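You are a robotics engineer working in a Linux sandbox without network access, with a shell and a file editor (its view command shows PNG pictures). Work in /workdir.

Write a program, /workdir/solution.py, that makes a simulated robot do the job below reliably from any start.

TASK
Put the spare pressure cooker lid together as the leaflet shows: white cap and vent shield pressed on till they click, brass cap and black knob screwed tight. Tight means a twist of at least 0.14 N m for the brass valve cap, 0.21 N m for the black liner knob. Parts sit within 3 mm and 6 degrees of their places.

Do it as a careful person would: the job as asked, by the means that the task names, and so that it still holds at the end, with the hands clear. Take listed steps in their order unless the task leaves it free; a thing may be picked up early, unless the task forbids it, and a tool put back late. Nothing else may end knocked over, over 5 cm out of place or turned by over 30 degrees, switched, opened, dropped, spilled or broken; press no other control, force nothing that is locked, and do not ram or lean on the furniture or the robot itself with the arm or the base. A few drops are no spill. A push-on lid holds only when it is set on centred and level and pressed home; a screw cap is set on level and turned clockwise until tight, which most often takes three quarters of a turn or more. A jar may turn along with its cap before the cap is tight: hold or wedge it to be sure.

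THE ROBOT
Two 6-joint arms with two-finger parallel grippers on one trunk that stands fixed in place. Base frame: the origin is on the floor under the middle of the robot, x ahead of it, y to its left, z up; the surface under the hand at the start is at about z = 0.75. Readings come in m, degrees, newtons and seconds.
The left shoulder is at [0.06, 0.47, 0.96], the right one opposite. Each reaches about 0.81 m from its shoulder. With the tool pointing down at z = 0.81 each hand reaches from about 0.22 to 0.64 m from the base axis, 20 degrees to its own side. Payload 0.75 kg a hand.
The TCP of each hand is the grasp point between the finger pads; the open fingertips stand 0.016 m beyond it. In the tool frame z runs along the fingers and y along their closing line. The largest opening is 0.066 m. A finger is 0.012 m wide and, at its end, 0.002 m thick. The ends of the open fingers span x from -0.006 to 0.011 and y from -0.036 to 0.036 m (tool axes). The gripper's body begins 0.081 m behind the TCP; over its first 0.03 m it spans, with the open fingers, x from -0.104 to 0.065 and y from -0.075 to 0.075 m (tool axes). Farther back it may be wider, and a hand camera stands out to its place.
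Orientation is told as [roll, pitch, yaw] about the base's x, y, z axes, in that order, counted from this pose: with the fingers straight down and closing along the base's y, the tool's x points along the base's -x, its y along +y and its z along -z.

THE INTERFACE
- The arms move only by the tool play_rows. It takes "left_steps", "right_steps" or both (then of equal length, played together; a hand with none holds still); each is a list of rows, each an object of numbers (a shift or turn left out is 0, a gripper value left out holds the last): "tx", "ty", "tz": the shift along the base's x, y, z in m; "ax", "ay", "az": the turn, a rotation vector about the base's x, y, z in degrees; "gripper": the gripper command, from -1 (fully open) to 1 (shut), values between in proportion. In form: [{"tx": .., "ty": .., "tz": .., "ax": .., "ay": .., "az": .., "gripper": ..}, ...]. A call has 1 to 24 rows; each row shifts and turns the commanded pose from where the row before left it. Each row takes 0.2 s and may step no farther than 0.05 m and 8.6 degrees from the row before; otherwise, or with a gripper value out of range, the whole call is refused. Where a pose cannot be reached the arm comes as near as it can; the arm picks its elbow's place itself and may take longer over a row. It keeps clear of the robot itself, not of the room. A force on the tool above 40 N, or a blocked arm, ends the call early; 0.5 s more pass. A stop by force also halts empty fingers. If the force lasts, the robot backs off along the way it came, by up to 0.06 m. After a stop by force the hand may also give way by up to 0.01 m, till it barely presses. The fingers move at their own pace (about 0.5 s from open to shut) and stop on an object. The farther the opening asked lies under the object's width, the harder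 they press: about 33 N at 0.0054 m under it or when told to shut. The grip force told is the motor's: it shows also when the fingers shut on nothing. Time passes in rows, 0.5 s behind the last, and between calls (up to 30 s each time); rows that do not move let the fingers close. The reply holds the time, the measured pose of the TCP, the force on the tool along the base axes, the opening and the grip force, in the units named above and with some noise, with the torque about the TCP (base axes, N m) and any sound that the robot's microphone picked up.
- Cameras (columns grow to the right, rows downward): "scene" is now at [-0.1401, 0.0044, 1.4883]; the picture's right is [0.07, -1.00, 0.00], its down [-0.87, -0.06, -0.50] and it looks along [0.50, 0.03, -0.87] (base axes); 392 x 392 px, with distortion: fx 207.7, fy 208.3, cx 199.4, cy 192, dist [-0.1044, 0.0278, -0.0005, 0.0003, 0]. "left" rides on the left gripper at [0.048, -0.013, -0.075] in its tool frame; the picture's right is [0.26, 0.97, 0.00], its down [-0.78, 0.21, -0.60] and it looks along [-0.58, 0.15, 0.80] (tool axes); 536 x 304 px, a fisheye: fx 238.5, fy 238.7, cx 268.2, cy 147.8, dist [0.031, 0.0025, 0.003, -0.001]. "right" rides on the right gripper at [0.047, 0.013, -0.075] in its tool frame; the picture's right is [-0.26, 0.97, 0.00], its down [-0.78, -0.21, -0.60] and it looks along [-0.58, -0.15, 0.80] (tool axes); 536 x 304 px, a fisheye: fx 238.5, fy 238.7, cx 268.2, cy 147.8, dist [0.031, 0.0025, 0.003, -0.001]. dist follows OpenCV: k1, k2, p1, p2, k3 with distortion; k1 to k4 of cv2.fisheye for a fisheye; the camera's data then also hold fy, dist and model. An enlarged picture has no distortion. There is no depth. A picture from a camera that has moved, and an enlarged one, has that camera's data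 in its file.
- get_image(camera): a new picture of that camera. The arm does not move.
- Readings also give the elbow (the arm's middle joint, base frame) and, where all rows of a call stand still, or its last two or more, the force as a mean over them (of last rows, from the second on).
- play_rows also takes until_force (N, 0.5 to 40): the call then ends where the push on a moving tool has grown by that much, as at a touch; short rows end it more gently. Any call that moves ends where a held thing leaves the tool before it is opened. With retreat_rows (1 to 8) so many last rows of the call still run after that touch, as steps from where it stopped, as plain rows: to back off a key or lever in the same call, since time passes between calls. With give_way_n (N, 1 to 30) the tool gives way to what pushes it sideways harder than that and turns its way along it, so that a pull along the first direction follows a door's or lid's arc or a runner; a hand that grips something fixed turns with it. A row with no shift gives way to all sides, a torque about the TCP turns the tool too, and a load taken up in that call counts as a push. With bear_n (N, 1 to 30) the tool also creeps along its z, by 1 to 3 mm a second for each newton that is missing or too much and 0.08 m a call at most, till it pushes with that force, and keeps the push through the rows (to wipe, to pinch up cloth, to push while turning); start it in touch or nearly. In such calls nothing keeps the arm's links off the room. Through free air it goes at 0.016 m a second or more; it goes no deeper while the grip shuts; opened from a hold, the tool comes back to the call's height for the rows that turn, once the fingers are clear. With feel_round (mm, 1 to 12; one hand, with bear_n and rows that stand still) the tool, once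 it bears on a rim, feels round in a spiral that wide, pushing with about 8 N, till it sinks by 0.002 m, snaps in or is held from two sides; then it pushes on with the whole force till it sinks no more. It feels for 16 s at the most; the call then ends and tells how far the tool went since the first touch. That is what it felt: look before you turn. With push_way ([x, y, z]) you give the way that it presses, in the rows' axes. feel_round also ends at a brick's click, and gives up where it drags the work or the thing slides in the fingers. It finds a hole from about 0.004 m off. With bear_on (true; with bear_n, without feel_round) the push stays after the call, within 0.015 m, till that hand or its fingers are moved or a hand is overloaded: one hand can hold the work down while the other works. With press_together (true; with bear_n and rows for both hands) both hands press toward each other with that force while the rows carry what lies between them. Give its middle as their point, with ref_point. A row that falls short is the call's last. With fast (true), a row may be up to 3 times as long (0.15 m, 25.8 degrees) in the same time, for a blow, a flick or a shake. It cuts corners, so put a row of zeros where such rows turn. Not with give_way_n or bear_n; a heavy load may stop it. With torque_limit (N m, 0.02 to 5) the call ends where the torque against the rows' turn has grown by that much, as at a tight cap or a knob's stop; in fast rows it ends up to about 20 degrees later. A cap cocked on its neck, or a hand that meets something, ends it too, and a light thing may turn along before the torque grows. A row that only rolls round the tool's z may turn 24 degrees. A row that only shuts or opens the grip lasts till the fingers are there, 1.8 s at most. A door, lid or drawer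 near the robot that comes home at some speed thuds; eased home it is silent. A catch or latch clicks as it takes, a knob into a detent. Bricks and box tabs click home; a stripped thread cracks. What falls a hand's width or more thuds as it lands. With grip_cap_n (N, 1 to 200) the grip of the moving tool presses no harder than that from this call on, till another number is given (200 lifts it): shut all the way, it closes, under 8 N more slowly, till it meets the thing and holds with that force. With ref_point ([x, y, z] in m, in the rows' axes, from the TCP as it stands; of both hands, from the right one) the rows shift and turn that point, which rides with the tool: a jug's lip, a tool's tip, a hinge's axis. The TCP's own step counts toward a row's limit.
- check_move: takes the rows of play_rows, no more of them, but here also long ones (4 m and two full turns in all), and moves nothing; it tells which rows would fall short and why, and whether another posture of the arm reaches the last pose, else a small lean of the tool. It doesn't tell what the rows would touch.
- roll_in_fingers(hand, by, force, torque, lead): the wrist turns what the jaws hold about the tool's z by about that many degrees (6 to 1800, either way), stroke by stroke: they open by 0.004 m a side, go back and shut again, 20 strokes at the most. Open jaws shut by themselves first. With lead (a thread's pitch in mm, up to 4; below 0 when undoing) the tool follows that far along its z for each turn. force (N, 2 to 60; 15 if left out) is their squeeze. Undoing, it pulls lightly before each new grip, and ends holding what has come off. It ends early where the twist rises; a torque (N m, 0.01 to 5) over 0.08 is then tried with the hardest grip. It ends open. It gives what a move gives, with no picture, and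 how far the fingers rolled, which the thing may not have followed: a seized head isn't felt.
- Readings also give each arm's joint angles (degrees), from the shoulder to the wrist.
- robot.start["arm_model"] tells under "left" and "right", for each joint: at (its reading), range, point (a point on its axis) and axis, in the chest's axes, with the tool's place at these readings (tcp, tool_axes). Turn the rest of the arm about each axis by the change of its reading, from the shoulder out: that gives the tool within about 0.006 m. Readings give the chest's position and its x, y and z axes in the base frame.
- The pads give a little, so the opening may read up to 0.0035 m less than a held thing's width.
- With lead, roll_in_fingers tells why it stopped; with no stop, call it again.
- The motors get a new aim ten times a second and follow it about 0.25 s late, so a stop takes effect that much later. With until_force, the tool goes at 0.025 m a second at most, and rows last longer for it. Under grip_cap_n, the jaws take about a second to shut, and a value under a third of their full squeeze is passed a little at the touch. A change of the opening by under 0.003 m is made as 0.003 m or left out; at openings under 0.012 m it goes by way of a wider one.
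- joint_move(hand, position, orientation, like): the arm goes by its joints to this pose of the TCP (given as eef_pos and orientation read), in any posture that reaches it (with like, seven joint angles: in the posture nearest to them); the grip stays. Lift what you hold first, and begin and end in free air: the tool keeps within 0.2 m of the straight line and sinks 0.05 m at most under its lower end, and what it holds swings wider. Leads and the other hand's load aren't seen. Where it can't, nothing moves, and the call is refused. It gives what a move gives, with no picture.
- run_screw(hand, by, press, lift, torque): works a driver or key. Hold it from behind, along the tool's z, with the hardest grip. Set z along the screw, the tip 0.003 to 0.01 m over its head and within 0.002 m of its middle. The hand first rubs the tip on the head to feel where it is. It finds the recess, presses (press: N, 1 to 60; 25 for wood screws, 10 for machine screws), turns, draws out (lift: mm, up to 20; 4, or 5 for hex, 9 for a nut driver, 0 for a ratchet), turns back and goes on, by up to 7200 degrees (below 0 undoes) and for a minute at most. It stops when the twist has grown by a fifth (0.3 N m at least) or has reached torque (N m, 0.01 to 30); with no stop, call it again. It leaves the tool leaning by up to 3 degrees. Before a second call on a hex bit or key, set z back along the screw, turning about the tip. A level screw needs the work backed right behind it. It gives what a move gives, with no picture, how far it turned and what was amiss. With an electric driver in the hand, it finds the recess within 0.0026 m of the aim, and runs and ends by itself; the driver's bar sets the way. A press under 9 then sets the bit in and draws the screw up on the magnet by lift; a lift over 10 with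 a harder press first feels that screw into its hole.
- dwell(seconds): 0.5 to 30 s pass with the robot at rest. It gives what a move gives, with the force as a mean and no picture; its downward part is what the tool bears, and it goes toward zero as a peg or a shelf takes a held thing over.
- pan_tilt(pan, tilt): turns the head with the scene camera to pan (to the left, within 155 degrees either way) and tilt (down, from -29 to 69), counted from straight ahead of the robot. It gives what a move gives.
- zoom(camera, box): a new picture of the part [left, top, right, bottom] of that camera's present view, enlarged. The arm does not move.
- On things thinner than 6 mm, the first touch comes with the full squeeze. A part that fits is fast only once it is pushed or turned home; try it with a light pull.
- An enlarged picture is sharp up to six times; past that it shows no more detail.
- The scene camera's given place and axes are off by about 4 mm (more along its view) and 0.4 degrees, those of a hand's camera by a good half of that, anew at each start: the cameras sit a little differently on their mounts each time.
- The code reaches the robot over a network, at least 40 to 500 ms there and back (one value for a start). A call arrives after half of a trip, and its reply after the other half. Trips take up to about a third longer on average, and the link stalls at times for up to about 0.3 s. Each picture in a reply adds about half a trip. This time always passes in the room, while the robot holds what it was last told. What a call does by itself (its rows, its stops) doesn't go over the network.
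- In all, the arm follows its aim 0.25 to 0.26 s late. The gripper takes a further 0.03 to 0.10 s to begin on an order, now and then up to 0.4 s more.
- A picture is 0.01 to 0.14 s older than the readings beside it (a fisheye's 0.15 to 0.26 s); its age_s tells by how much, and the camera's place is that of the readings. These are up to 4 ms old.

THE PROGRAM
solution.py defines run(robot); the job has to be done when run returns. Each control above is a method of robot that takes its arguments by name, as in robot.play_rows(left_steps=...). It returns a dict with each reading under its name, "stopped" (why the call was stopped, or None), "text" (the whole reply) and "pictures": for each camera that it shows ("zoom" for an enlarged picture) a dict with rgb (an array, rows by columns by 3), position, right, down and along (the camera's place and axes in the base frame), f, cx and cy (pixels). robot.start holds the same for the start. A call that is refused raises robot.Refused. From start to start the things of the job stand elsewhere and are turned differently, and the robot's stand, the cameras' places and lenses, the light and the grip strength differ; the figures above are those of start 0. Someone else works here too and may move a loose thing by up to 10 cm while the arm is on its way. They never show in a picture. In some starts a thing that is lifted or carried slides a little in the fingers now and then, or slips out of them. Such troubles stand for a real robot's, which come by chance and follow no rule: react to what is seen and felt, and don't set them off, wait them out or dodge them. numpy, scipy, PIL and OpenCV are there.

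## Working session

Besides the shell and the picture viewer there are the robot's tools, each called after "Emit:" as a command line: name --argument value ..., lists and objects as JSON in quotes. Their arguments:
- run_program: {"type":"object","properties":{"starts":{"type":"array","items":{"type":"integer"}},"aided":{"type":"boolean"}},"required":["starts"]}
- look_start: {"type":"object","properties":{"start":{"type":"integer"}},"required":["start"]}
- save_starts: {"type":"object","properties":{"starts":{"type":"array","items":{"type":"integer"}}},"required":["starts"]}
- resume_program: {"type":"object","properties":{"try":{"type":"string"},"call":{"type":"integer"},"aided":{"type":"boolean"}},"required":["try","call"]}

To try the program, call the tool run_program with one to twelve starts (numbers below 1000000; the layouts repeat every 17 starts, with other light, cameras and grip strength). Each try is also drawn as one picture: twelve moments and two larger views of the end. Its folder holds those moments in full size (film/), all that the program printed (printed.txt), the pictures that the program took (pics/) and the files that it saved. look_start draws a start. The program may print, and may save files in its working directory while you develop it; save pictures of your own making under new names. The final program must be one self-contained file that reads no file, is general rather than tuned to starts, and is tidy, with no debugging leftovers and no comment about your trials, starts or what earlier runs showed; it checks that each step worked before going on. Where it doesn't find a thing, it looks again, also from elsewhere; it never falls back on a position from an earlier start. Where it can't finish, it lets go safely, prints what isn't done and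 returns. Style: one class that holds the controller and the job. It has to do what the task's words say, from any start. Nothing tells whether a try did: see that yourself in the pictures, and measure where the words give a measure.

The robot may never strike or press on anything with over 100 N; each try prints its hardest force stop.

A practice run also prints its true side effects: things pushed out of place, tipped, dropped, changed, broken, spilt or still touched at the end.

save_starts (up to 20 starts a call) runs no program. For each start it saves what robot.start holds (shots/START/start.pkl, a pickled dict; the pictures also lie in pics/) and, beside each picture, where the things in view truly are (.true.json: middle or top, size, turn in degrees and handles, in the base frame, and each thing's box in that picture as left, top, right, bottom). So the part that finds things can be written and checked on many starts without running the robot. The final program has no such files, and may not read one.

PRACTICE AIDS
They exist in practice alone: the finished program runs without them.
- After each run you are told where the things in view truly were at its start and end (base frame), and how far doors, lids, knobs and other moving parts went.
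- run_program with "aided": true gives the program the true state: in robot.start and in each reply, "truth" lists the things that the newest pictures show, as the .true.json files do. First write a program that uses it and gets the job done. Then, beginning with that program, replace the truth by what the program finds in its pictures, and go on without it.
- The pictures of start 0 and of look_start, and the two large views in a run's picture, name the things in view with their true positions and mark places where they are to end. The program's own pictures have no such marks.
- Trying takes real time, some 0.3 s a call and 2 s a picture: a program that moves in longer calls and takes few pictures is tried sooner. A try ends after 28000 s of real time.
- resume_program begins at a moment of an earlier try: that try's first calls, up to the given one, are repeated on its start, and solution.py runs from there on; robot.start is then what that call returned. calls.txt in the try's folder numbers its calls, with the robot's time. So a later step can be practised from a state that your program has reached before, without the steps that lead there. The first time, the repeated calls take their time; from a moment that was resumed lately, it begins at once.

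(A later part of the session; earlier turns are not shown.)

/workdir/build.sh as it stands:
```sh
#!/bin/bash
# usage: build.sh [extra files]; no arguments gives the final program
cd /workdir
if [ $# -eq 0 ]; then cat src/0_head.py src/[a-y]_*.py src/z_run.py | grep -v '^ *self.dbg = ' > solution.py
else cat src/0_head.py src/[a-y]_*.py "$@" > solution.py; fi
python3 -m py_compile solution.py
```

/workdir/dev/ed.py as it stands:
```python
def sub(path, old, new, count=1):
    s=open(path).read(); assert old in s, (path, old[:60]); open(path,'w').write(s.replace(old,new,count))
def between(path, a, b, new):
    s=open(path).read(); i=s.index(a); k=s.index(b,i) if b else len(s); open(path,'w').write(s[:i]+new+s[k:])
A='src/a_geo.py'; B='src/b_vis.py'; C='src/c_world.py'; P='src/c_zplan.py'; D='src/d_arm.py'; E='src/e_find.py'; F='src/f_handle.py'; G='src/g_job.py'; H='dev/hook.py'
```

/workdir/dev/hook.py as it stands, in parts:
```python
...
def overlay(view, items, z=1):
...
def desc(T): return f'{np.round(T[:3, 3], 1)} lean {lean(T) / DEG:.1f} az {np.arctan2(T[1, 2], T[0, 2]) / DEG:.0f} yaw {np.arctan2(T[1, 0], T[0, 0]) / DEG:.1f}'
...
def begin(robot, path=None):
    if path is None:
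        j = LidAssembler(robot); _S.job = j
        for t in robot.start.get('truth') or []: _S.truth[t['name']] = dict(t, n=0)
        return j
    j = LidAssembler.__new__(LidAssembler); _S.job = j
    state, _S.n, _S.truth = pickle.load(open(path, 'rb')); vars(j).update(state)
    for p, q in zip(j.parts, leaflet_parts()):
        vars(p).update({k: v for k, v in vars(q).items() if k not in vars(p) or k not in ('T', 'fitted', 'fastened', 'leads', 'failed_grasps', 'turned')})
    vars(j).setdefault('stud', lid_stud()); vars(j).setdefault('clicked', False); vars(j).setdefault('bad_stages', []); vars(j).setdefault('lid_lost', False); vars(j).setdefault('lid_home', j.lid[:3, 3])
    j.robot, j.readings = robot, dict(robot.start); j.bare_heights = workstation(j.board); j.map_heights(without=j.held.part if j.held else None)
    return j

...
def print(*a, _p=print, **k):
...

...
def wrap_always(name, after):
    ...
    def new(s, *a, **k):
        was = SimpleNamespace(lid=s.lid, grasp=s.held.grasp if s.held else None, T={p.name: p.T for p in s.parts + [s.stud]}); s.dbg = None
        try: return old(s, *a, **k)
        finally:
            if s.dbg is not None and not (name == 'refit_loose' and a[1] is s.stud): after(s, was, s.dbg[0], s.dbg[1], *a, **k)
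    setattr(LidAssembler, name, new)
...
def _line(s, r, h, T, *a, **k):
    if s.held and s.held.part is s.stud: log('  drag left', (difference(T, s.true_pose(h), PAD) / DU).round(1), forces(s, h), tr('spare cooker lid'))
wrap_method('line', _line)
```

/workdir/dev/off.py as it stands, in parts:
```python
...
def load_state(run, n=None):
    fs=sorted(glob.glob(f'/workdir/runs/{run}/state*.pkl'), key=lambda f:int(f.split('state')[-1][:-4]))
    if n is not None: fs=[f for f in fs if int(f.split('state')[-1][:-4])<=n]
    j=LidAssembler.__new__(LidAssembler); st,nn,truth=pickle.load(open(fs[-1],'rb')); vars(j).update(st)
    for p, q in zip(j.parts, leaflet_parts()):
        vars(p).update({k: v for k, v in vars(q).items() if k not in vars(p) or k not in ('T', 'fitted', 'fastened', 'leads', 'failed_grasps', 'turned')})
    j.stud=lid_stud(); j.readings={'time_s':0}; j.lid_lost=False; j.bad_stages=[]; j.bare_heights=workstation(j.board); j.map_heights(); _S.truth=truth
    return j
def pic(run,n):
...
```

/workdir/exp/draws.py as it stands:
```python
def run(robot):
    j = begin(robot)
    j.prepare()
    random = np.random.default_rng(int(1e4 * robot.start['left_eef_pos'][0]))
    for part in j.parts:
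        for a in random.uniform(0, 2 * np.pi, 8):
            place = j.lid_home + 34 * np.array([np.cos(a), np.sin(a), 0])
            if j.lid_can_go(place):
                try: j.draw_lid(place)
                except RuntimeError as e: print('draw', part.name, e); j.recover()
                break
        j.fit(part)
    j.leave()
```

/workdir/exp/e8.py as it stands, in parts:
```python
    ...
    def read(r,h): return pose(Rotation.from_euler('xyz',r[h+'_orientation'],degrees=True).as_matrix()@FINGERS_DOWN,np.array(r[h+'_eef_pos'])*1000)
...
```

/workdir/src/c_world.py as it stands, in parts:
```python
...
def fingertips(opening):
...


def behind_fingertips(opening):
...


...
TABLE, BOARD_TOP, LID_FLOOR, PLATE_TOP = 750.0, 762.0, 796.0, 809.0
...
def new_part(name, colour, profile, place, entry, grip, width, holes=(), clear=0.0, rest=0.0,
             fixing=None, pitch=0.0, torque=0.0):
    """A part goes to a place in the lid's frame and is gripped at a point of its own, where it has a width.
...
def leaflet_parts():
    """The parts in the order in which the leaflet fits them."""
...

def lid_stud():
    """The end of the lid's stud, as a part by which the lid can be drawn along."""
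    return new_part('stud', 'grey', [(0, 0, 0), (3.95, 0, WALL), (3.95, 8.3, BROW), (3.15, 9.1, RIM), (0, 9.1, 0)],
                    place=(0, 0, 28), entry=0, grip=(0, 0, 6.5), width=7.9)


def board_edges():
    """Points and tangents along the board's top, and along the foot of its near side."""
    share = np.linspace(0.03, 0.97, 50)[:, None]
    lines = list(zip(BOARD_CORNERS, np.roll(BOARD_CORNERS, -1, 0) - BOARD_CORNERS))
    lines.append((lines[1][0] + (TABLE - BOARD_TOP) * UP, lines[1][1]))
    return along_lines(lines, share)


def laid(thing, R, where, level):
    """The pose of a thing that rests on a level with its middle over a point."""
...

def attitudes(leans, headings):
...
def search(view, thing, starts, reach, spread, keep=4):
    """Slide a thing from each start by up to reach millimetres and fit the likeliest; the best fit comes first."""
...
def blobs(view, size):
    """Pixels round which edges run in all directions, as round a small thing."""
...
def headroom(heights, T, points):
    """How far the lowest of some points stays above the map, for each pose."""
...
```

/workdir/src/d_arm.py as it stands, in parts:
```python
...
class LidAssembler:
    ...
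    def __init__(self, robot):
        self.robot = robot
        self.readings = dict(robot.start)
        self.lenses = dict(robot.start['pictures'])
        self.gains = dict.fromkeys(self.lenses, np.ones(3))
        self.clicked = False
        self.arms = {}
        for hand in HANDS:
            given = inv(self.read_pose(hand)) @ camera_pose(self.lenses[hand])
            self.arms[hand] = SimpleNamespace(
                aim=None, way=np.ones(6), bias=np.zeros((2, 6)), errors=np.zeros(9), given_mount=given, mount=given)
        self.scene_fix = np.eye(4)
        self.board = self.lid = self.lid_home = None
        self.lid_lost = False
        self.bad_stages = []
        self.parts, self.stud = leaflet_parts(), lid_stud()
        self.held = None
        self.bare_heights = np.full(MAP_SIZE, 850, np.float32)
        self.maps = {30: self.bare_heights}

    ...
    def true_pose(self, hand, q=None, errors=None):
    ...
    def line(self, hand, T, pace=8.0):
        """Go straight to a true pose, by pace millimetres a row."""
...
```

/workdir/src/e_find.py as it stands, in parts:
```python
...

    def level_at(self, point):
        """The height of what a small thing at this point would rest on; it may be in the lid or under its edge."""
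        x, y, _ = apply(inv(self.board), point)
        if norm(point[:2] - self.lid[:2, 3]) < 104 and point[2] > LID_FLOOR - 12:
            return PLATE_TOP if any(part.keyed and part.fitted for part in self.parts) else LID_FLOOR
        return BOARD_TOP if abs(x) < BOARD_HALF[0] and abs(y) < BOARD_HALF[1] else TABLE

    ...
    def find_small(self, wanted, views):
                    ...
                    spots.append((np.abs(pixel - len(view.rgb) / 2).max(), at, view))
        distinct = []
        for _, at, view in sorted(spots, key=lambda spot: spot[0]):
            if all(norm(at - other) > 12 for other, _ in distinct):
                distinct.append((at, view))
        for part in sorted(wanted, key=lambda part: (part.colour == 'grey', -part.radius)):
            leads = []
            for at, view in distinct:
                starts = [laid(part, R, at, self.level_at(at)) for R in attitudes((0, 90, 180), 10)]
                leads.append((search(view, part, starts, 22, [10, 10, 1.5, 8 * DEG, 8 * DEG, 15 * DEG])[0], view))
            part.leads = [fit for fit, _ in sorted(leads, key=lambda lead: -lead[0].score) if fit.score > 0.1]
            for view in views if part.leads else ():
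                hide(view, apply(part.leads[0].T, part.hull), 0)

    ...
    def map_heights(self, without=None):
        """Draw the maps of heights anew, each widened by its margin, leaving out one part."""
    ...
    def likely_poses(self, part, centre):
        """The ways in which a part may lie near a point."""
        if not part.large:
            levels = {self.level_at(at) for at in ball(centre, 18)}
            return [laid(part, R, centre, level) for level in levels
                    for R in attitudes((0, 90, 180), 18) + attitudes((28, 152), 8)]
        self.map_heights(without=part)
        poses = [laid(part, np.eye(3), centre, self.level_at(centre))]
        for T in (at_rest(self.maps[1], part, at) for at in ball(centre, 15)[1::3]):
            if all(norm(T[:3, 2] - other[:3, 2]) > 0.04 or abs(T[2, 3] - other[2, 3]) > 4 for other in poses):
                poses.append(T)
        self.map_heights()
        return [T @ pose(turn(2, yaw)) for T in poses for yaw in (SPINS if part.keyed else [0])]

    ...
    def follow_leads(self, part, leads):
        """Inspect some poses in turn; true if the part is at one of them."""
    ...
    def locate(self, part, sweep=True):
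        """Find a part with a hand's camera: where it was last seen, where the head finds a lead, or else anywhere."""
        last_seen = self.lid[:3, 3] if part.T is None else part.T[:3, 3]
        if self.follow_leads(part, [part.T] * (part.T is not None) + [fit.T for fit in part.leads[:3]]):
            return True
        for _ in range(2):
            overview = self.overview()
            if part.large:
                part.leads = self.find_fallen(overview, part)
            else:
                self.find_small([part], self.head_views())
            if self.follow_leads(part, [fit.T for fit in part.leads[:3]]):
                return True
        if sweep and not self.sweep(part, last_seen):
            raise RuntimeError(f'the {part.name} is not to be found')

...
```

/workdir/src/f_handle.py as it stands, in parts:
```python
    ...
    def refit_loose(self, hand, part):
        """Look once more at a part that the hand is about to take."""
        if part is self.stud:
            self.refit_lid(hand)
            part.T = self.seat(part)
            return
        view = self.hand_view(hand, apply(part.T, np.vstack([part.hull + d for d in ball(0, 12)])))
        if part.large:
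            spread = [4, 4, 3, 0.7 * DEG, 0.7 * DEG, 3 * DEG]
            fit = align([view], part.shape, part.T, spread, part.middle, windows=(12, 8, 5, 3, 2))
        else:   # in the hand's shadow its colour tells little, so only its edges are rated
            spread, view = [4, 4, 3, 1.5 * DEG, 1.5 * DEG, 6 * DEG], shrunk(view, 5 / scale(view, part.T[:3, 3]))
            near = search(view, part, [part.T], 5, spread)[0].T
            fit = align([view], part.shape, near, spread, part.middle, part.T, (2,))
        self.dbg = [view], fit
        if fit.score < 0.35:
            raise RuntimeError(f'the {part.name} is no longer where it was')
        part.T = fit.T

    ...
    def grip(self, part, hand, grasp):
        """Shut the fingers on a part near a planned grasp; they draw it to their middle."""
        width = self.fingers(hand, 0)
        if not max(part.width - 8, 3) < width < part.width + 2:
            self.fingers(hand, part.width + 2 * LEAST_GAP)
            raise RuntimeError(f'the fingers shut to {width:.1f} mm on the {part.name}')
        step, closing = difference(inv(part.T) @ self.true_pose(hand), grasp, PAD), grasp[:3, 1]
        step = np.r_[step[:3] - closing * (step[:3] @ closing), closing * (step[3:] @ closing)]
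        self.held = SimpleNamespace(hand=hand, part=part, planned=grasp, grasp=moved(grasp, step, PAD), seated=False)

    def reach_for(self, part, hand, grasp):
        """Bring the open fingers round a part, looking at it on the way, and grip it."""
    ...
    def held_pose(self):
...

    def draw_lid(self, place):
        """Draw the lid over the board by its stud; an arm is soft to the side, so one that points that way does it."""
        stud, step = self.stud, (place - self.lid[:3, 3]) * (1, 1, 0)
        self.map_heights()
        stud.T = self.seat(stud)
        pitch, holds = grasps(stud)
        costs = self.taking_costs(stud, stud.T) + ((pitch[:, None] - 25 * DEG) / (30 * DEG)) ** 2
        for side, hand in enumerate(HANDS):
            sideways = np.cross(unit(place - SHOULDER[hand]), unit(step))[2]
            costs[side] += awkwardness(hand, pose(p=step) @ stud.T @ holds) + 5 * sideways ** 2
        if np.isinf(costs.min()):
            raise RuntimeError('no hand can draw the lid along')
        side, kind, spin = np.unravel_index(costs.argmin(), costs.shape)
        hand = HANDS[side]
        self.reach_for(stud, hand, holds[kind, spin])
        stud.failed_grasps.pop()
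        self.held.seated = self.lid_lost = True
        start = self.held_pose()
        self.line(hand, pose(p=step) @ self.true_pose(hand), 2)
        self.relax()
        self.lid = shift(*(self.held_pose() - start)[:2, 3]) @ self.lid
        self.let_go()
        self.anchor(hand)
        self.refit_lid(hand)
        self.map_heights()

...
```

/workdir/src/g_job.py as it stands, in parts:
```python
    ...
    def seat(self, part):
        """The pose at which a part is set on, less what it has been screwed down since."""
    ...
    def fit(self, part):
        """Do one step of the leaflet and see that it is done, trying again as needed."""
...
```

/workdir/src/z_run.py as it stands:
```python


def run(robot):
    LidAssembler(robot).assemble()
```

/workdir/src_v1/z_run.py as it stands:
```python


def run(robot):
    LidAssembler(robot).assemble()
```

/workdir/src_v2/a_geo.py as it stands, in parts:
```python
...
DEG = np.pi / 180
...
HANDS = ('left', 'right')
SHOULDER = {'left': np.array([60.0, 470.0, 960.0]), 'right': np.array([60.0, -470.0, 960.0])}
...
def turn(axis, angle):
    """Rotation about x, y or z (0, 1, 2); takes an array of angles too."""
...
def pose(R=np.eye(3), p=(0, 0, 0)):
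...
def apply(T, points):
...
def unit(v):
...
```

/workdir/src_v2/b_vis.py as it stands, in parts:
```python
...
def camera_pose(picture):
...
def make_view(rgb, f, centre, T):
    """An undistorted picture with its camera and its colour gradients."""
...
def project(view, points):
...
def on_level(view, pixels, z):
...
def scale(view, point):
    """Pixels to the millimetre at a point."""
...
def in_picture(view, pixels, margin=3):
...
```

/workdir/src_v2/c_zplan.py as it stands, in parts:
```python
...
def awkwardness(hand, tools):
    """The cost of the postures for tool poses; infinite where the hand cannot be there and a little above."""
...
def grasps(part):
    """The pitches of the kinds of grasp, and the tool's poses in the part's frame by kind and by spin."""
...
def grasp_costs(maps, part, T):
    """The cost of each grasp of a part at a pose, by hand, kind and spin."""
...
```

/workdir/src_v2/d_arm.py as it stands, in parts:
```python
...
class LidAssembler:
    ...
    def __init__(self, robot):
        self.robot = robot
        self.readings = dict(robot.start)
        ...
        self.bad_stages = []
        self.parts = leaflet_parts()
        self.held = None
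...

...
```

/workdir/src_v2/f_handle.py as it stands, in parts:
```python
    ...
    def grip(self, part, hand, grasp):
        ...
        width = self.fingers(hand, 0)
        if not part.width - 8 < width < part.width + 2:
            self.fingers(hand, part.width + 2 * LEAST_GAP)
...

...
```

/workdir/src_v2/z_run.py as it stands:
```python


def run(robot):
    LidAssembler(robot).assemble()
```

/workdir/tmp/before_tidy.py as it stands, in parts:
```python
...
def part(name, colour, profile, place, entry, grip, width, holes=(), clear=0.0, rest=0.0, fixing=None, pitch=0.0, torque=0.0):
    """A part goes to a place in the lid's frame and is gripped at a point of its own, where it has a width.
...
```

```bash
cd /workdir && python3 - <<'EOF'
exec(open('dev/ed.py').read())
sub(E, "attitudes((0, 90, 180), 18) + attitudes((28, 152), 8)]", "attitudes((0, 90, 180), 48) + attitudes((28, 152), 16)]")
EOF
./build.sh dev/hook.py exp/draws.py; cat > tmp/w3.py <<'EOF'
exec(open('dev/off.py').read())
run='052_start184'; j=load_state(run,194); part=j.parts[1]
j.lid=pose(j.lid[:3,:3],(509.2,-76.5,796.9))
true=laid(part,turn(2,90*DEG)@turn(1,90*DEG),np.array([325.8,-91.7,0]),TABLE)
ims=[]
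for n in range(240,248):
    p=pic(run,n); v=make_view(np.clip(p['rgb']*j.gains['scene'],0,255).astype(np.uint8),p['f'],(p['cx'],p['cy']),j.scene_fix@camera_pose(p))
    u=project(v,apply(true,part.middle))
    if not in_picture(v,u,15): continue
    bl=blobs(v,10*scale(v,true[:3,3])); print(n,u,v.rgb.shape,scale(v,true[:3,3]),bl[norm(bl-u,axis=1).argmin()])
    for nh in (10,24):
        at=on_level(v,bl[norm(bl-u,axis=1).argmin()],760); t=time.time()
        f=search(v,part,[laid(part,R,at,TABLE) for R in attitudes((0,90,180),nh)],22,[10,10,1.5,8*DEG,8*DEG,15*DEG])[0]
        print(nh,round(f.score,2),desc(f.T),round(time.time()-t,2))
    im=overlay(v,[(part.shape,f.T)])
    for b in bl: cv2.circle(im,tuple(b.astype(int)),3,(0,0,255),-1)
    ims.append(im)
cv2.imwrite('tmp/m.jpg',np.hstack(ims))
EOF
python3 tmp/w3.py
```

```text
241 [ 89.32 207.51] (392, 392, 3) 0.9218835488680913 [ 88. 217.]
10 0.21 [310.2 -88.2 760.2] lean 89.6 az 4 yaw 4.8 0.09
24 0.44 [324.2 -96.5 760.4] lean 91.2 az 91 yaw -89.2 0.04
242 [352.53 204.64] (392, 392, 3) 0.9356932344566239 [350. 213.]
10 0.24 [312.5 -82.4 759.8] lean 86.4 az -80 yaw -81.7 0.1
24 0.49 [324.1 -96.3 760.6] lean 92.6 az 91 yaw -89.4 0.04
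```

View /workdir/tmp/m.jpg

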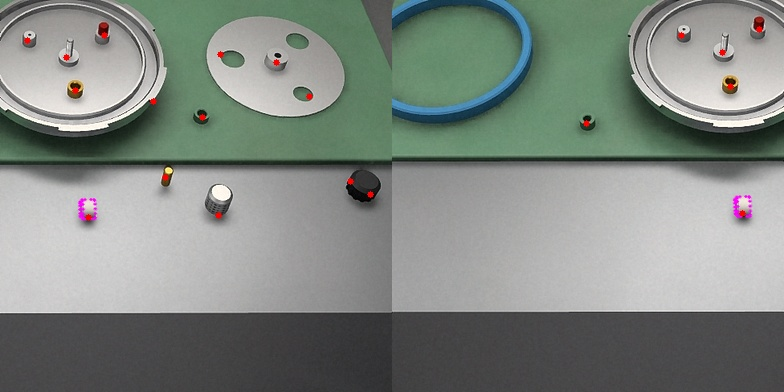

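```bash
cd /workdir && python3 - <<'EOF'
exec(open('dev/ed.py').read())
sub(E, "for R in attitudes((0, 90, 180), 10)]", "for R in attitudes((0, 90, 180), 24)]")
sub(E, '''            if self.follow_leads(part, [fit.T for fit in part.leads[:3]]):
                return True
        if sweep''', '''            if self.follow_leads(part, [fit.T for fit in part.leads[:6]]):
                return True
        if sweep''')
between(C, "def lid_stud():", "def board_edges():", '''def lid_handle(plate_fitted):
    """The boss in the middle of the lid, or the plate's hub on it, as a part by which the lid can be drawn along."""
    radius, foot = (13.1, 13) if plate_fitted else (12, 0)
    return new_part('lid', 'grey', [(0, 0, 0), (radius, 0, 0), (radius, 10, 0), (0, 10, 0)],
                    place=(0, 0, foot), entry=0, grip=(0, 0, 8.5), width=2 * radius)


''')
sub(D, "self.parts, self.stud = leaflet_parts(), lid_stud()", "self.parts = leaflet_parts()")
sub(F, "if part is self.stud:", "if part.name == 'lid':")
sub(F, "if not max(part.width - 8, 3) < width", "if not part.width - 8 < width")
between(F, "    def draw_lid(self, place):", "        self.line(hand, pose(p=step) @ self.true_pose(hand), 2)", '''    def draw_lid(self, place):
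        """Draw the lid over the board; an arm is soft to the side, so the one that points most that way does it."""
        handle, step = lid_handle(self.plate_fitted()), (place - self.lid[:3, 3]) * (1, 1, 0)
        self.map_heights()
        handle.T = self.seat(handle)
        pitch, holds = grasps(handle)
        costs = grasp_costs(self.maps, handle, handle.T) + ((pitch[:, None] - 25 * DEG) / (30 * DEG)) ** 2
        for side, hand in enumerate(HANDS):
            sideways = np.cross(unit(place - SHOULDER[hand]), unit(step))[2]
            costs[side] += awkwardness(hand, pose(p=step) @ handle.T @ holds) + 5 * sideways ** 2
        if np.isinf(costs.min()):
            raise RuntimeError('no hand can draw the lid along')
        side, kind, spin = np.unravel_index(costs.argmin(), costs.shape)
        hand = HANDS[side]
        self.reach_for(handle, hand, holds[kind, spin])
        self.held.seated = self.lid_lost = True
        start = self.held_pose()
''')
sub(E, '''    def level_at(self, point):''', '''    def plate_fitted(self):
        return any(part.keyed and part.fitted for part in self.parts)

    def level_at(self, point):''')
sub(E, "return PLATE_TOP if any(part.keyed and part.fitted for part in self.parts) else LID_FLOOR", "return PLATE_TOP if self.plate_fitted() else LID_FLOOR")
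sub(H, "a[1] is s.stud", "a[1].name == 'lid'")
sub(H, "s.parts + [s.stud]", "s.parts")
sub(H, "s.held.part is s.stud", "s.held.part.name == 'lid'")
sub(H, "vars(j).setdefault('stud', lid_stud()); ", "")
sub('dev/off.py', "j.stud=lid_stud(); ", "")
EOF
grep -n stud src/*.py dev/*.py; sed -n 113,126p src/c_world.py; ./build.sh dev/hook.py exp/draws.py; cat > tmp/w4.py <<'EOF'
exec(open('dev/off.py').read())
for run,n in [('052_start184',94),('052_start184',1092),('052_start184',1237),('052_start184',1317),('052_start185',805),('052_start185',692)]:
    j=load_state(run,n); h=lid_handle(j.plate_fitted()); h.T=j.seat(h); pitch,holds=grasps(h)
    c=grasp_costs(j.maps,h,h.T)+((pitch[:, None] - 25 * DEG) / (30 * DEG)) ** 2
    print(run,n,j.plate_fitted(),[(round(float(x.min()),2),round(float(pitch[x.min(1).argmin()]/DEG))) for x in c])
EOF
python3 tmp/w4.py
```

```text
        new_part('sealing ring', 'blue',
                 [(93.9, 0, RIM), (104.2, 0, RIM | WALL), (104.2, 17.5, RIM), (102.2, 20, RIM), (95, 20, RIM),
                  (93.9, 16.1, RIM)],
                 place=(0, 0, 2), entry=11, grip=(0, 99, 15), width=10.3, rest=3),
        new_part('liner plate', 'grey',
                 [(4.2, 0, 0), (84.6, 0, 0), (84.6, 3, RIM), (13.1, 3, WALL), (13.1, 18, RIM), (4.2, 18, RIM)],
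                 place=(0, 0, 10), entry=27, grip=(0, 0, 11.5), width=26.2,
                 holes=[(14.8, VALVE_SEAT), (11.8, FLOAT_SEAT), (14.3, VENT_PIPE)]),
        new_part('black knob', 'black',
                 [(4.9, 0, RIM), (16, 0, RIM | WALL), (16, 17, RIM), (12, 21, RIM), (0, 21, 0), (0, 15, 0),
                  (4.3, 15, 0), (4.3, 1, 0)],
                 place=(0, 0, 28), entry=9.6, grip=(0, 0, 10.5), width=32, rest=7,
                 fixing='screw', pitch=1.25, torque=0.21)]

052_start184 94 False [(2.69, 40), (0.94, 25)]
052_start184 1092 False [(inf, -140), (1.27, 20)]
052_start184 1237 False [(inf, -140), (1.17, 20)]
052_start184 1317 True [(2.69, 40), (0.99, 30)]
052_start185 805 True [(1.56, 30), (2.9, 40)]
052_start185 692 False [(inf, -140), (inf, -140)]
```

```bash
cd /workdir && cat > tmp/w4.py <<'EOF'
exec(open('dev/off.py').read())
for run,n in [('052_start184',94),('052_start184',1092),('052_start184',1237),('052_start184',1317),('052_start185',805),('052_start185',692)]:
    j=load_state(run,n); h=lid_handle(j.plate_fitted()); h.T=j.seat(h); pitch,holds=grasps(h)
    print(run,n,j.plate_fitted(),j.lid[:3,3].round())
    for hand in HANDS:
        tools=h.T@holds; a=awkwardness(hand,tools); o=h.width+5.6
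        tips=headroom(j.maps[1],tools,fingertips(o)); rest=headroom(j.maps[9],tools,behind_fingertips(o))
        print('  ',hand,[(round(pitch[k]/DEG),round(float(a[k].min()),1),round(float(tips[k,a[k].argmin()]),1),round(float(rest[k,a[k].argmin()]),1)) for k in range(len(pitch)) if np.isfinite(a[k].min()) and -1<pitch[k]/DEG<56 and round(pitch[k]/DEG)%10==0])
EOF
python3 tmp/w4.py
```

```text
052_start184 94 False [532. -68. 796.]
   left [(40, 1.2, 2.2, 6.7), (50, 1.1, 2.1, 7.0)]
   right [(10, 1.3, 3.7, 22.5), (20, 0.4, 3.0, 21.0), (30, 0.3, 2.5, 18.9), (40, 0.4, 2.2, 6.7), (50, 0.6, 2.1, 7.6)]
052_start184 1092 False [535. -81. 797.]
   left [(50, 1.2, 2.1, -18.3)]
   right [(10, 0.9, 3.7, 7.2), (20, 0.3, 3.0, -5.0), (30, 0.3, 2.5, -1.2), (40, 0.4, 2.2, -0.2), (50, 0.5, 2.1, -8.1)]
052_start184 1237 False [523. -67. 797.]
   left [(40, 1.0, 2.2, -14.0), (50, 1.1, 2.1, -18.3)]
   right [(10, 0.9, 3.7, 18.9), (20, 0.3, 3.0, 3.3), (30, 0.3, 2.5, -9.8), (40, 0.4, 2.2, -6.2), (50, 0.5, 2.1, -12.6)]
052_start184 1317 True [511. -84. 797.]
   left [(40, 1.1, 2.2, -0.5), (50, 1.0, 2.1, -5.5)]
   right [(10, 0.4, 3.7, 17.5), (20, 0.1, 3.0, 16.0), (30, 0.2, 2.5, 3.1), (40, 0.3, 2.2, -0.8), (50, 0.4, 2.1, -5.2)]
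052_start185 805 True [552.  32. 796.]
   left [(30, 0.4, 2.5, 3.8), (40, 0.5, 2.2, 11.8), (50, 0.7, 2.1, -4.8)]
   right [(40, 0.8, 2.2, -1.1), (50, 1.0, 2.1, -5.3)]
052_start185 692 False [578.  23. 796.]
   left [(30, 1.0, 2.5, -9.2), (40, 0.7, 2.2, -7.7), (50, 0.9, 2.1, -17.5)]
   right [(40, 1.2, 2.2, -13.9), (50, 1.2, 2.1, -16.9)]
```

```bash
cd /workdir && python3 - <<'EOF'
exec(open('dev/ed.py').read())
between(C, "def lid_handle(", "def board_edges():", '''def lid_handle(plate_fitted):
    """The lid's stud, or the plate's hub once that sits on it, as a part by which the lid can be drawn along."""
    radius = 13.1 if plate_fitted else 3.95
    return new_part('lid', 'grey', [(0, 0, 0), (radius, 0, 0), (radius, 15, 0), (0, 15, 0)],
                    place=(0, 0, 13), entry=0, grip=(0, 0, 12), width=2 * radius)


''')
sub(F, "if not part.width - 8 < width", "if not max(part.width - 8, 3) < width")
EOF
./build.sh dev/hook.py exp/draws.py; cat > tmp/w4.py <<'EOF'
exec(open('dev/off.py').read())
for run in ['052_start183','052_start184','052_start185','052_start186']:
  for n in sorted(int(f.split('state')[-1][:-4]) for f in glob.glob(f'runs/{run}/state*.pkl'))[:-1]:
    j=load_state(run,n); h=lid_handle(j.plate_fitted()); h.T=j.seat(h); pitch,holds=grasps(h)
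    c=grasp_costs(j.maps,h,h.T)+((pitch[:, None] - 25 * DEG) / (30 * DEG)) ** 2
    print(run,n,j.plate_fitted(),j.lid[:2,3].round(),[(round(float(x.min()),2),round(float(pitch[x.min(1).argmin()]/DEG))) for x in c])
EOF
python3 tmp/w4.py
```

```text
052_start183 90 False [536.  34.] [(1.3, 40), (1.51, 40)]
052_start183 169 False [535.  33.] [(1.28, 40), (1.51, 40)]
052_start183 276 False [525.  28.] [(1.27, 40), (1.43, 40)]
052_start183 334 False [528.  30.] [(1.28, 40), (1.47, 40)]
052_start183 536 False [518.  32.] [(1.26, 25), (1.43, 40)]
052_start183 670 False [524.  29.] [(1.34, 30), (1.43, 40)]
052_start183 752 False [510.  13.] [(1.35, 30), (1.55, 30)]
052_start183 834 True [516.  22.] [(1.25, 25), (1.66, 30)]
052_start184 94 False [532. -68.] [(1.77, 45), (1.17, 25)]
052_start184 194 False [531. -69.] [(1.76, 45), (1.15, 25)]
052_start184 852 False [509. -76.] [(1.67, 40), (1.09, 25)]
052_start184 905 False [548. -53.] [(1.85, 40), (1.28, 30)]
052_start184 1092 False [535. -81.] [(2.3, 45), (1.12, 25)]
052_start184 1158 False [541. -48.] [(1.88, 40), (1.32, 30)]
052_start184 1237 False [523. -67.] [(1.73, 40), (1.12, 25)]
052_start184 1317 True [511. -84.] [(2.52, 40), (0.84, 30)]
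052_start185 92 False [542.  23.] [(1.31, 40), (1.47, 40)]
052_start185 192 False [539.  30.] [(1.34, 40), (1.49, 40)]
052_start185 254 False [540.  29.] [(1.37, 40), (1.5, 40)]
052_start185 323 False [540.  30.] [(1.36, 40), (1.51, 40)]
052_start185 519 False [533.  34.] [(1.31, 40), (1.75, 40)]
052_start185 616 False [555.   3.] [(1.52, 40), (1.71, 40)]
052_start185 692 False [578.  23.] [(1.65, 40), (2.29, 40)]
052_start185 805 True [552.  32.] [(1.4, 30), (2.52, 35)]
052_start186 87 False [545. -67.] [(1.85, 45), (1.25, 40)]
052_start186 146 False [546. -67.] [(1.87, 45), (1.25, 40)]
052_start186 220 False [543. -66.] [(1.82, 45), (1.25, 25)]
052_start186 286 False [554. -47.] [(1.78, 45), (1.33, 40)]
052_start186 442 False [538. -86.] [(2.75, 50), (1.13, 25)]
052_start186 546 False [548. -78.] [(2.94, 45), (1.22, 25)]
052_start186 623 False [550. -71.] [(2.81, 45), (1.28, 30)]
052_start186 692 True [558. -54.] [(2.95, 40), (1.4, 25)]
```

Emit:
run_program --starts '[185,186,187,188]' --aided true

```text
start 185: the program ran to its end; ended at 2174 s after 1100 calls; force stops 0; side effects: none; picture: runs/053_start185/film.png
truly, at the start (base frame, m): red float middle [0.374, -0.076, 0.762], turned 112.0 degrees; safety valve plunger middle [0.352, 0.006, 0.763], turned -178.0 degrees; blue sealing ring middle [0.608, 0.349, 0.772], turned -175.0 degrees; aluminum liner plate middle [0.576, -0.344, 0.771], turned 36.0 degrees; white float cap middle [0.453, 0.289, 0.769], turned 69.0 degrees; brass valve cap middle [0.361, -0.264, 0.763], turned -84.0 degrees; vent shield middle [0.427, -0.191, 0.774], turned -31.0 degrees; black liner knob middle [0.354, -0.187, 0.76], turned 62.0 degrees; spare cooker lid middle [0.538, 0.03, 0.797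], turned -90.0 degrees; green prep board middle [0.563, 0.03, 0.762], turned -90.0 degrees
truly, at the end (base frame, m): red float middle [0.533, -0.028, 0.811], turned 154.0 degrees; safety valve plunger middle [0.451, 0.016, 0.811], turned 147.0 degrees; blue sealing ring middle [0.503, 0.018, 0.808], turned 120.0 degrees; aluminum liner plate middle [0.502, 0.018, 0.815], turned -87.0 degrees; white float cap middle [0.533, -0.028, 0.823], turned -24.0 degrees; brass valve cap middle [0.45, 0.016, 0.816], turned 95.0 degrees; vent shield middle [0.533, 0.062, 0.811], turned 34.0 degrees; black liner knob middle [0.502, 0.017, 0.834], turned 119.0 degrees; tray divider middle [0.373, 0.791, 0.788], turned -90.0 degrees; tray divider middle [0.338, 0.791, 0.788], turned -90.0 degrees

start 186: the program ran to its end; ended at 2065 s after 1040 calls; force stops 0; side effects: none; picture: runs/053_start186/film.png
truly, at the start (base frame, m): red float middle [0.36, -0.053, 0.762], turned 103.0 degrees; safety valve plunger middle [0.386, -0.269, 0.763], turned 148.0 degrees; blue sealing ring middle [0.599, 0.295, 0.772], turned 93.0 degrees; aluminum liner plate middle [0.683, -0.389, 0.771], turned -173.0 degrees; white float cap middle [0.381, -0.017, 0.757], turned 171.0 degrees; brass valve cap middle [0.455, -0.372, 0.776], turned 113.0 degrees; vent shield middle [0.366, -0.317, 0.763], turned 86.0 degrees; black liner knob middle [0.435, -0.501, 0.767], turned 106.0 degrees; spare cooker lid middle [0.538, -0.07, 0.797], turned -90.0 degrees; green prep board middle [0.563, -0.07, 0.762], turned -90.0 degrees
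truly, at the end (base frame, m): red float middle [0.556, -0.111, 0.811], turned 152.0 degrees; safety valve plunger middle [0.47, -0.075, 0.811], turned -95.0 degrees; blue sealing ring middle [0.521, -0.068, 0.808], turned 46.0 degrees; aluminum liner plate middle [0.521, -0.069, 0.815], turned -82.0 degrees; white float cap middle [0.556, -0.111, 0.823], turned -148.0 degrees; brass valve cap middle [0.469, -0.075, 0.816], turned -142.0 degrees; vent shield middle [0.547, -0.022, 0.811], turned -57.0 degrees; black liner knob middle [0.521, -0.069, 0.834], turned -142.0 degrees; tray divider middle [0.373, 0.691, 0.788], turned -90.0 degrees; tray divider middle [0.338, 0.691, 0.788], turned -90.0 degrees; linen tray middle [0.583, 0.691, 0.775], turned -90.0 degrees

start 187: the program ran to its end; ended at 1994 s after 1099 calls; force stops 0; side effects: none; picture: runs/053_start187/film.png
truly, at the start (base frame, m): red float middle [0.37, 0.121, 0.762], turned -53.0 degrees; safety valve plunger middle [0.347, -0.219, 0.763], turned -154.0 degrees; blue sealing ring middle [0.603, 0.408, 0.772], turned 79.0 degrees; aluminum liner plate middle [0.648, -0.308, 0.771], turned -8.0 degrees; white float cap middle [0.395, 0.038, 0.769], turned 148.0 degrees; brass valve cap middle [0.456, -0.164, 0.776], turned 66.0 degrees; vent shield middle [0.347, -0.237, 0.762], turned 35.0 degrees; black liner knob middle [0.366, -0.382, 0.76], turned -46.0 degrees; spare cooker lid middle [0.538, 0.03, 0.797], turned -90.0 degrees; green prep board middle [0.563, 0.03, 0.762], turned -90.0 degrees
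truly, at the end (base frame, m): red float middle [0.551, -0.018, 0.811], turned -115.0 degrees; safety valve plunger middle [0.471, 0.03, 0.811], turned 122.0 degrees; blue sealing ring middle [0.522, 0.03, 0.808], turned 10.0 degrees; aluminum liner plate middle [0.522, 0.029, 0.815], turned -90.0 degrees; white float cap middle [0.551, -0.018, 0.823], turned 166.0 degrees; brass valve cap middle [0.47, 0.03, 0.816], turned 12.0 degrees; vent shield middle [0.555, 0.072, 0.811], turned 8.0 degrees; black liner knob middle [0.522, 0.029, 0.834], turned 62.0 degrees; tray divider middle [0.373, 0.791, 0.788], turned -90.0 degrees; tray divider middle [0.338, 0.791, 0.788], turned -90.0 degrees

start 188: the program ran to its end; ended at 1663 s after 952 calls; force stops 0; side effects: none; picture: runs/053_start188/film.png
truly, at the start (base frame, m): red float middle [0.377, -0.099, 0.762], turned 85.0 degrees; safety valve plunger middle [0.381, -0.285, 0.763], turned -165.0 degrees; blue sealing ring middle [0.544, 0.285, 0.772], turned -171.0 degrees; aluminum liner plate middle [0.607, -0.395, 0.771], turned 14.0 degrees; white float cap middle [0.351, -0.028, 0.76], turned 63.0 degrees; brass valve cap middle [0.341, 0.013, 0.764], turned 46.0 degrees; vent shield middle [0.349, -0.231, 0.762], turned 52.0 degrees; black liner knob middle [0.414, -0.365, 0.772], turned -112.0 degrees; spare cooker lid middle [0.538, -0.07, 0.797], turned -90.0 degrees; green prep board middle [0.563, -0.07, 0.762], turned -90.0 degrees
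truly, at the end (base frame, m): red float middle [0.547, -0.096, 0.811], turned 148.0 degrees; safety valve plunger middle [0.465, -0.052, 0.811], turned -24.0 degrees; blue sealing ring middle [0.516, -0.051, 0.808], turned 138.0 degrees; aluminum liner plate middle [0.517, -0.05, 0.815], turned -87.0 degrees; white float cap middle [0.547, -0.096, 0.823], turned -173.0 degrees; brass valve cap middle [0.465, -0.052, 0.816], turned 77.0 degrees; vent shield middle [0.548, -0.006, 0.811], turned 158.0 degrees; black liner knob middle [0.517, -0.051, 0.834], turned -4.0 degrees; tray divider middle [0.373, 0.691, 0.788], turned -90.0 degrees; tray divider middle [0.338, 0.691, 0.788], turned -90.0 degrees; linen tray middle [0.583, 0.691, 0.775], turned -90.0 degrees
```

```bash
cd /workdir && grep -c "DRAWN" runs/053_start*/log.txt; ./build.sh && python3 tmp/lint.py; wc -l solution.py; grep -n "dbg\|open(\|pickle\|truth" solution.py; cp solution.py final_v3.py; rm -rf src_v3; cp -r src src_v3; md5sum solution.py; sed -n 1,40p solution.py
```

```text
runs/053_start185/log.txt:12
runs/053_start186/log.txt:12
runs/053_start187/log.txt:15
runs/053_start188/log.txt:10
unused method __init__
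unused run
attrs never read []
2035 lines; longest [120, 120, 120, 120, 120] over 120: 0
['        """Let each hand look at the lid from several postures, to learn how its readings differ from the truth."""']
2035 solution.py
1096:        """Let each hand look at the lid from several postures, to learn how its readings differ from the truth."""
9ab699af9ab5dd7d04ab61f6b582a2e0  solution.py
"""Assemble the spare pressure cooker lid in the order of its leaflet."""
from types import SimpleNamespace

import cv2
import numpy as np
from numpy.linalg import inv, norm
from scipy.ndimage import maximum_filter1d
from scipy.optimize import least_squares
from scipy.spatial.transform import Rotation

# Lengths are in millimetres and angles in radians; poses are 4 x 4 matrices in the base frame.

DEG = np.pi / 180
UP = np.array([0.0, 0.0, 1.0])
HANDS = ('left', 'right')

SHOULDER = {'left': np.array([60.0, 470.0, 960.0]), 'right': np.array([60.0, -470.0, 960.0])}
UPPER_ARM = np.array([59.55, 0.0, 300.0])
FOREARM, WRIST_TO_TCP = 300.0, 199.7
FINGERS_DOWN = np.diag([-1.0, 1.0, -1.0])


def turn(axis, angle):
    """Rotation about x, y or z (0, 1, 2); takes an array of angles too."""
    angle = np.asarray(angle, float)
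    i, j = (axis + 1) % 3, (axis + 2) % 3
    R = np.zeros(angle.shape + (3, 3))
    R[..., axis, axis] = 1
    R[..., i, i] = R[..., j, j] = np.cos(angle)
    R[..., j, i], R[..., i, j] = np.sin(angle), -np.sin(angle)
    return R


def pose(R=np.eye(3), p=(0, 0, 0)):
    R, p = np.asarray(R, float), np.asarray(p, float)
    T = np.zeros(np.broadcast_shapes(R.shape[:-2], p.shape[:-1]) + (4, 4))
    T[..., :3, :3], T[..., :3, 3], T[..., 3, 3] = R, p, 1
    return T
```

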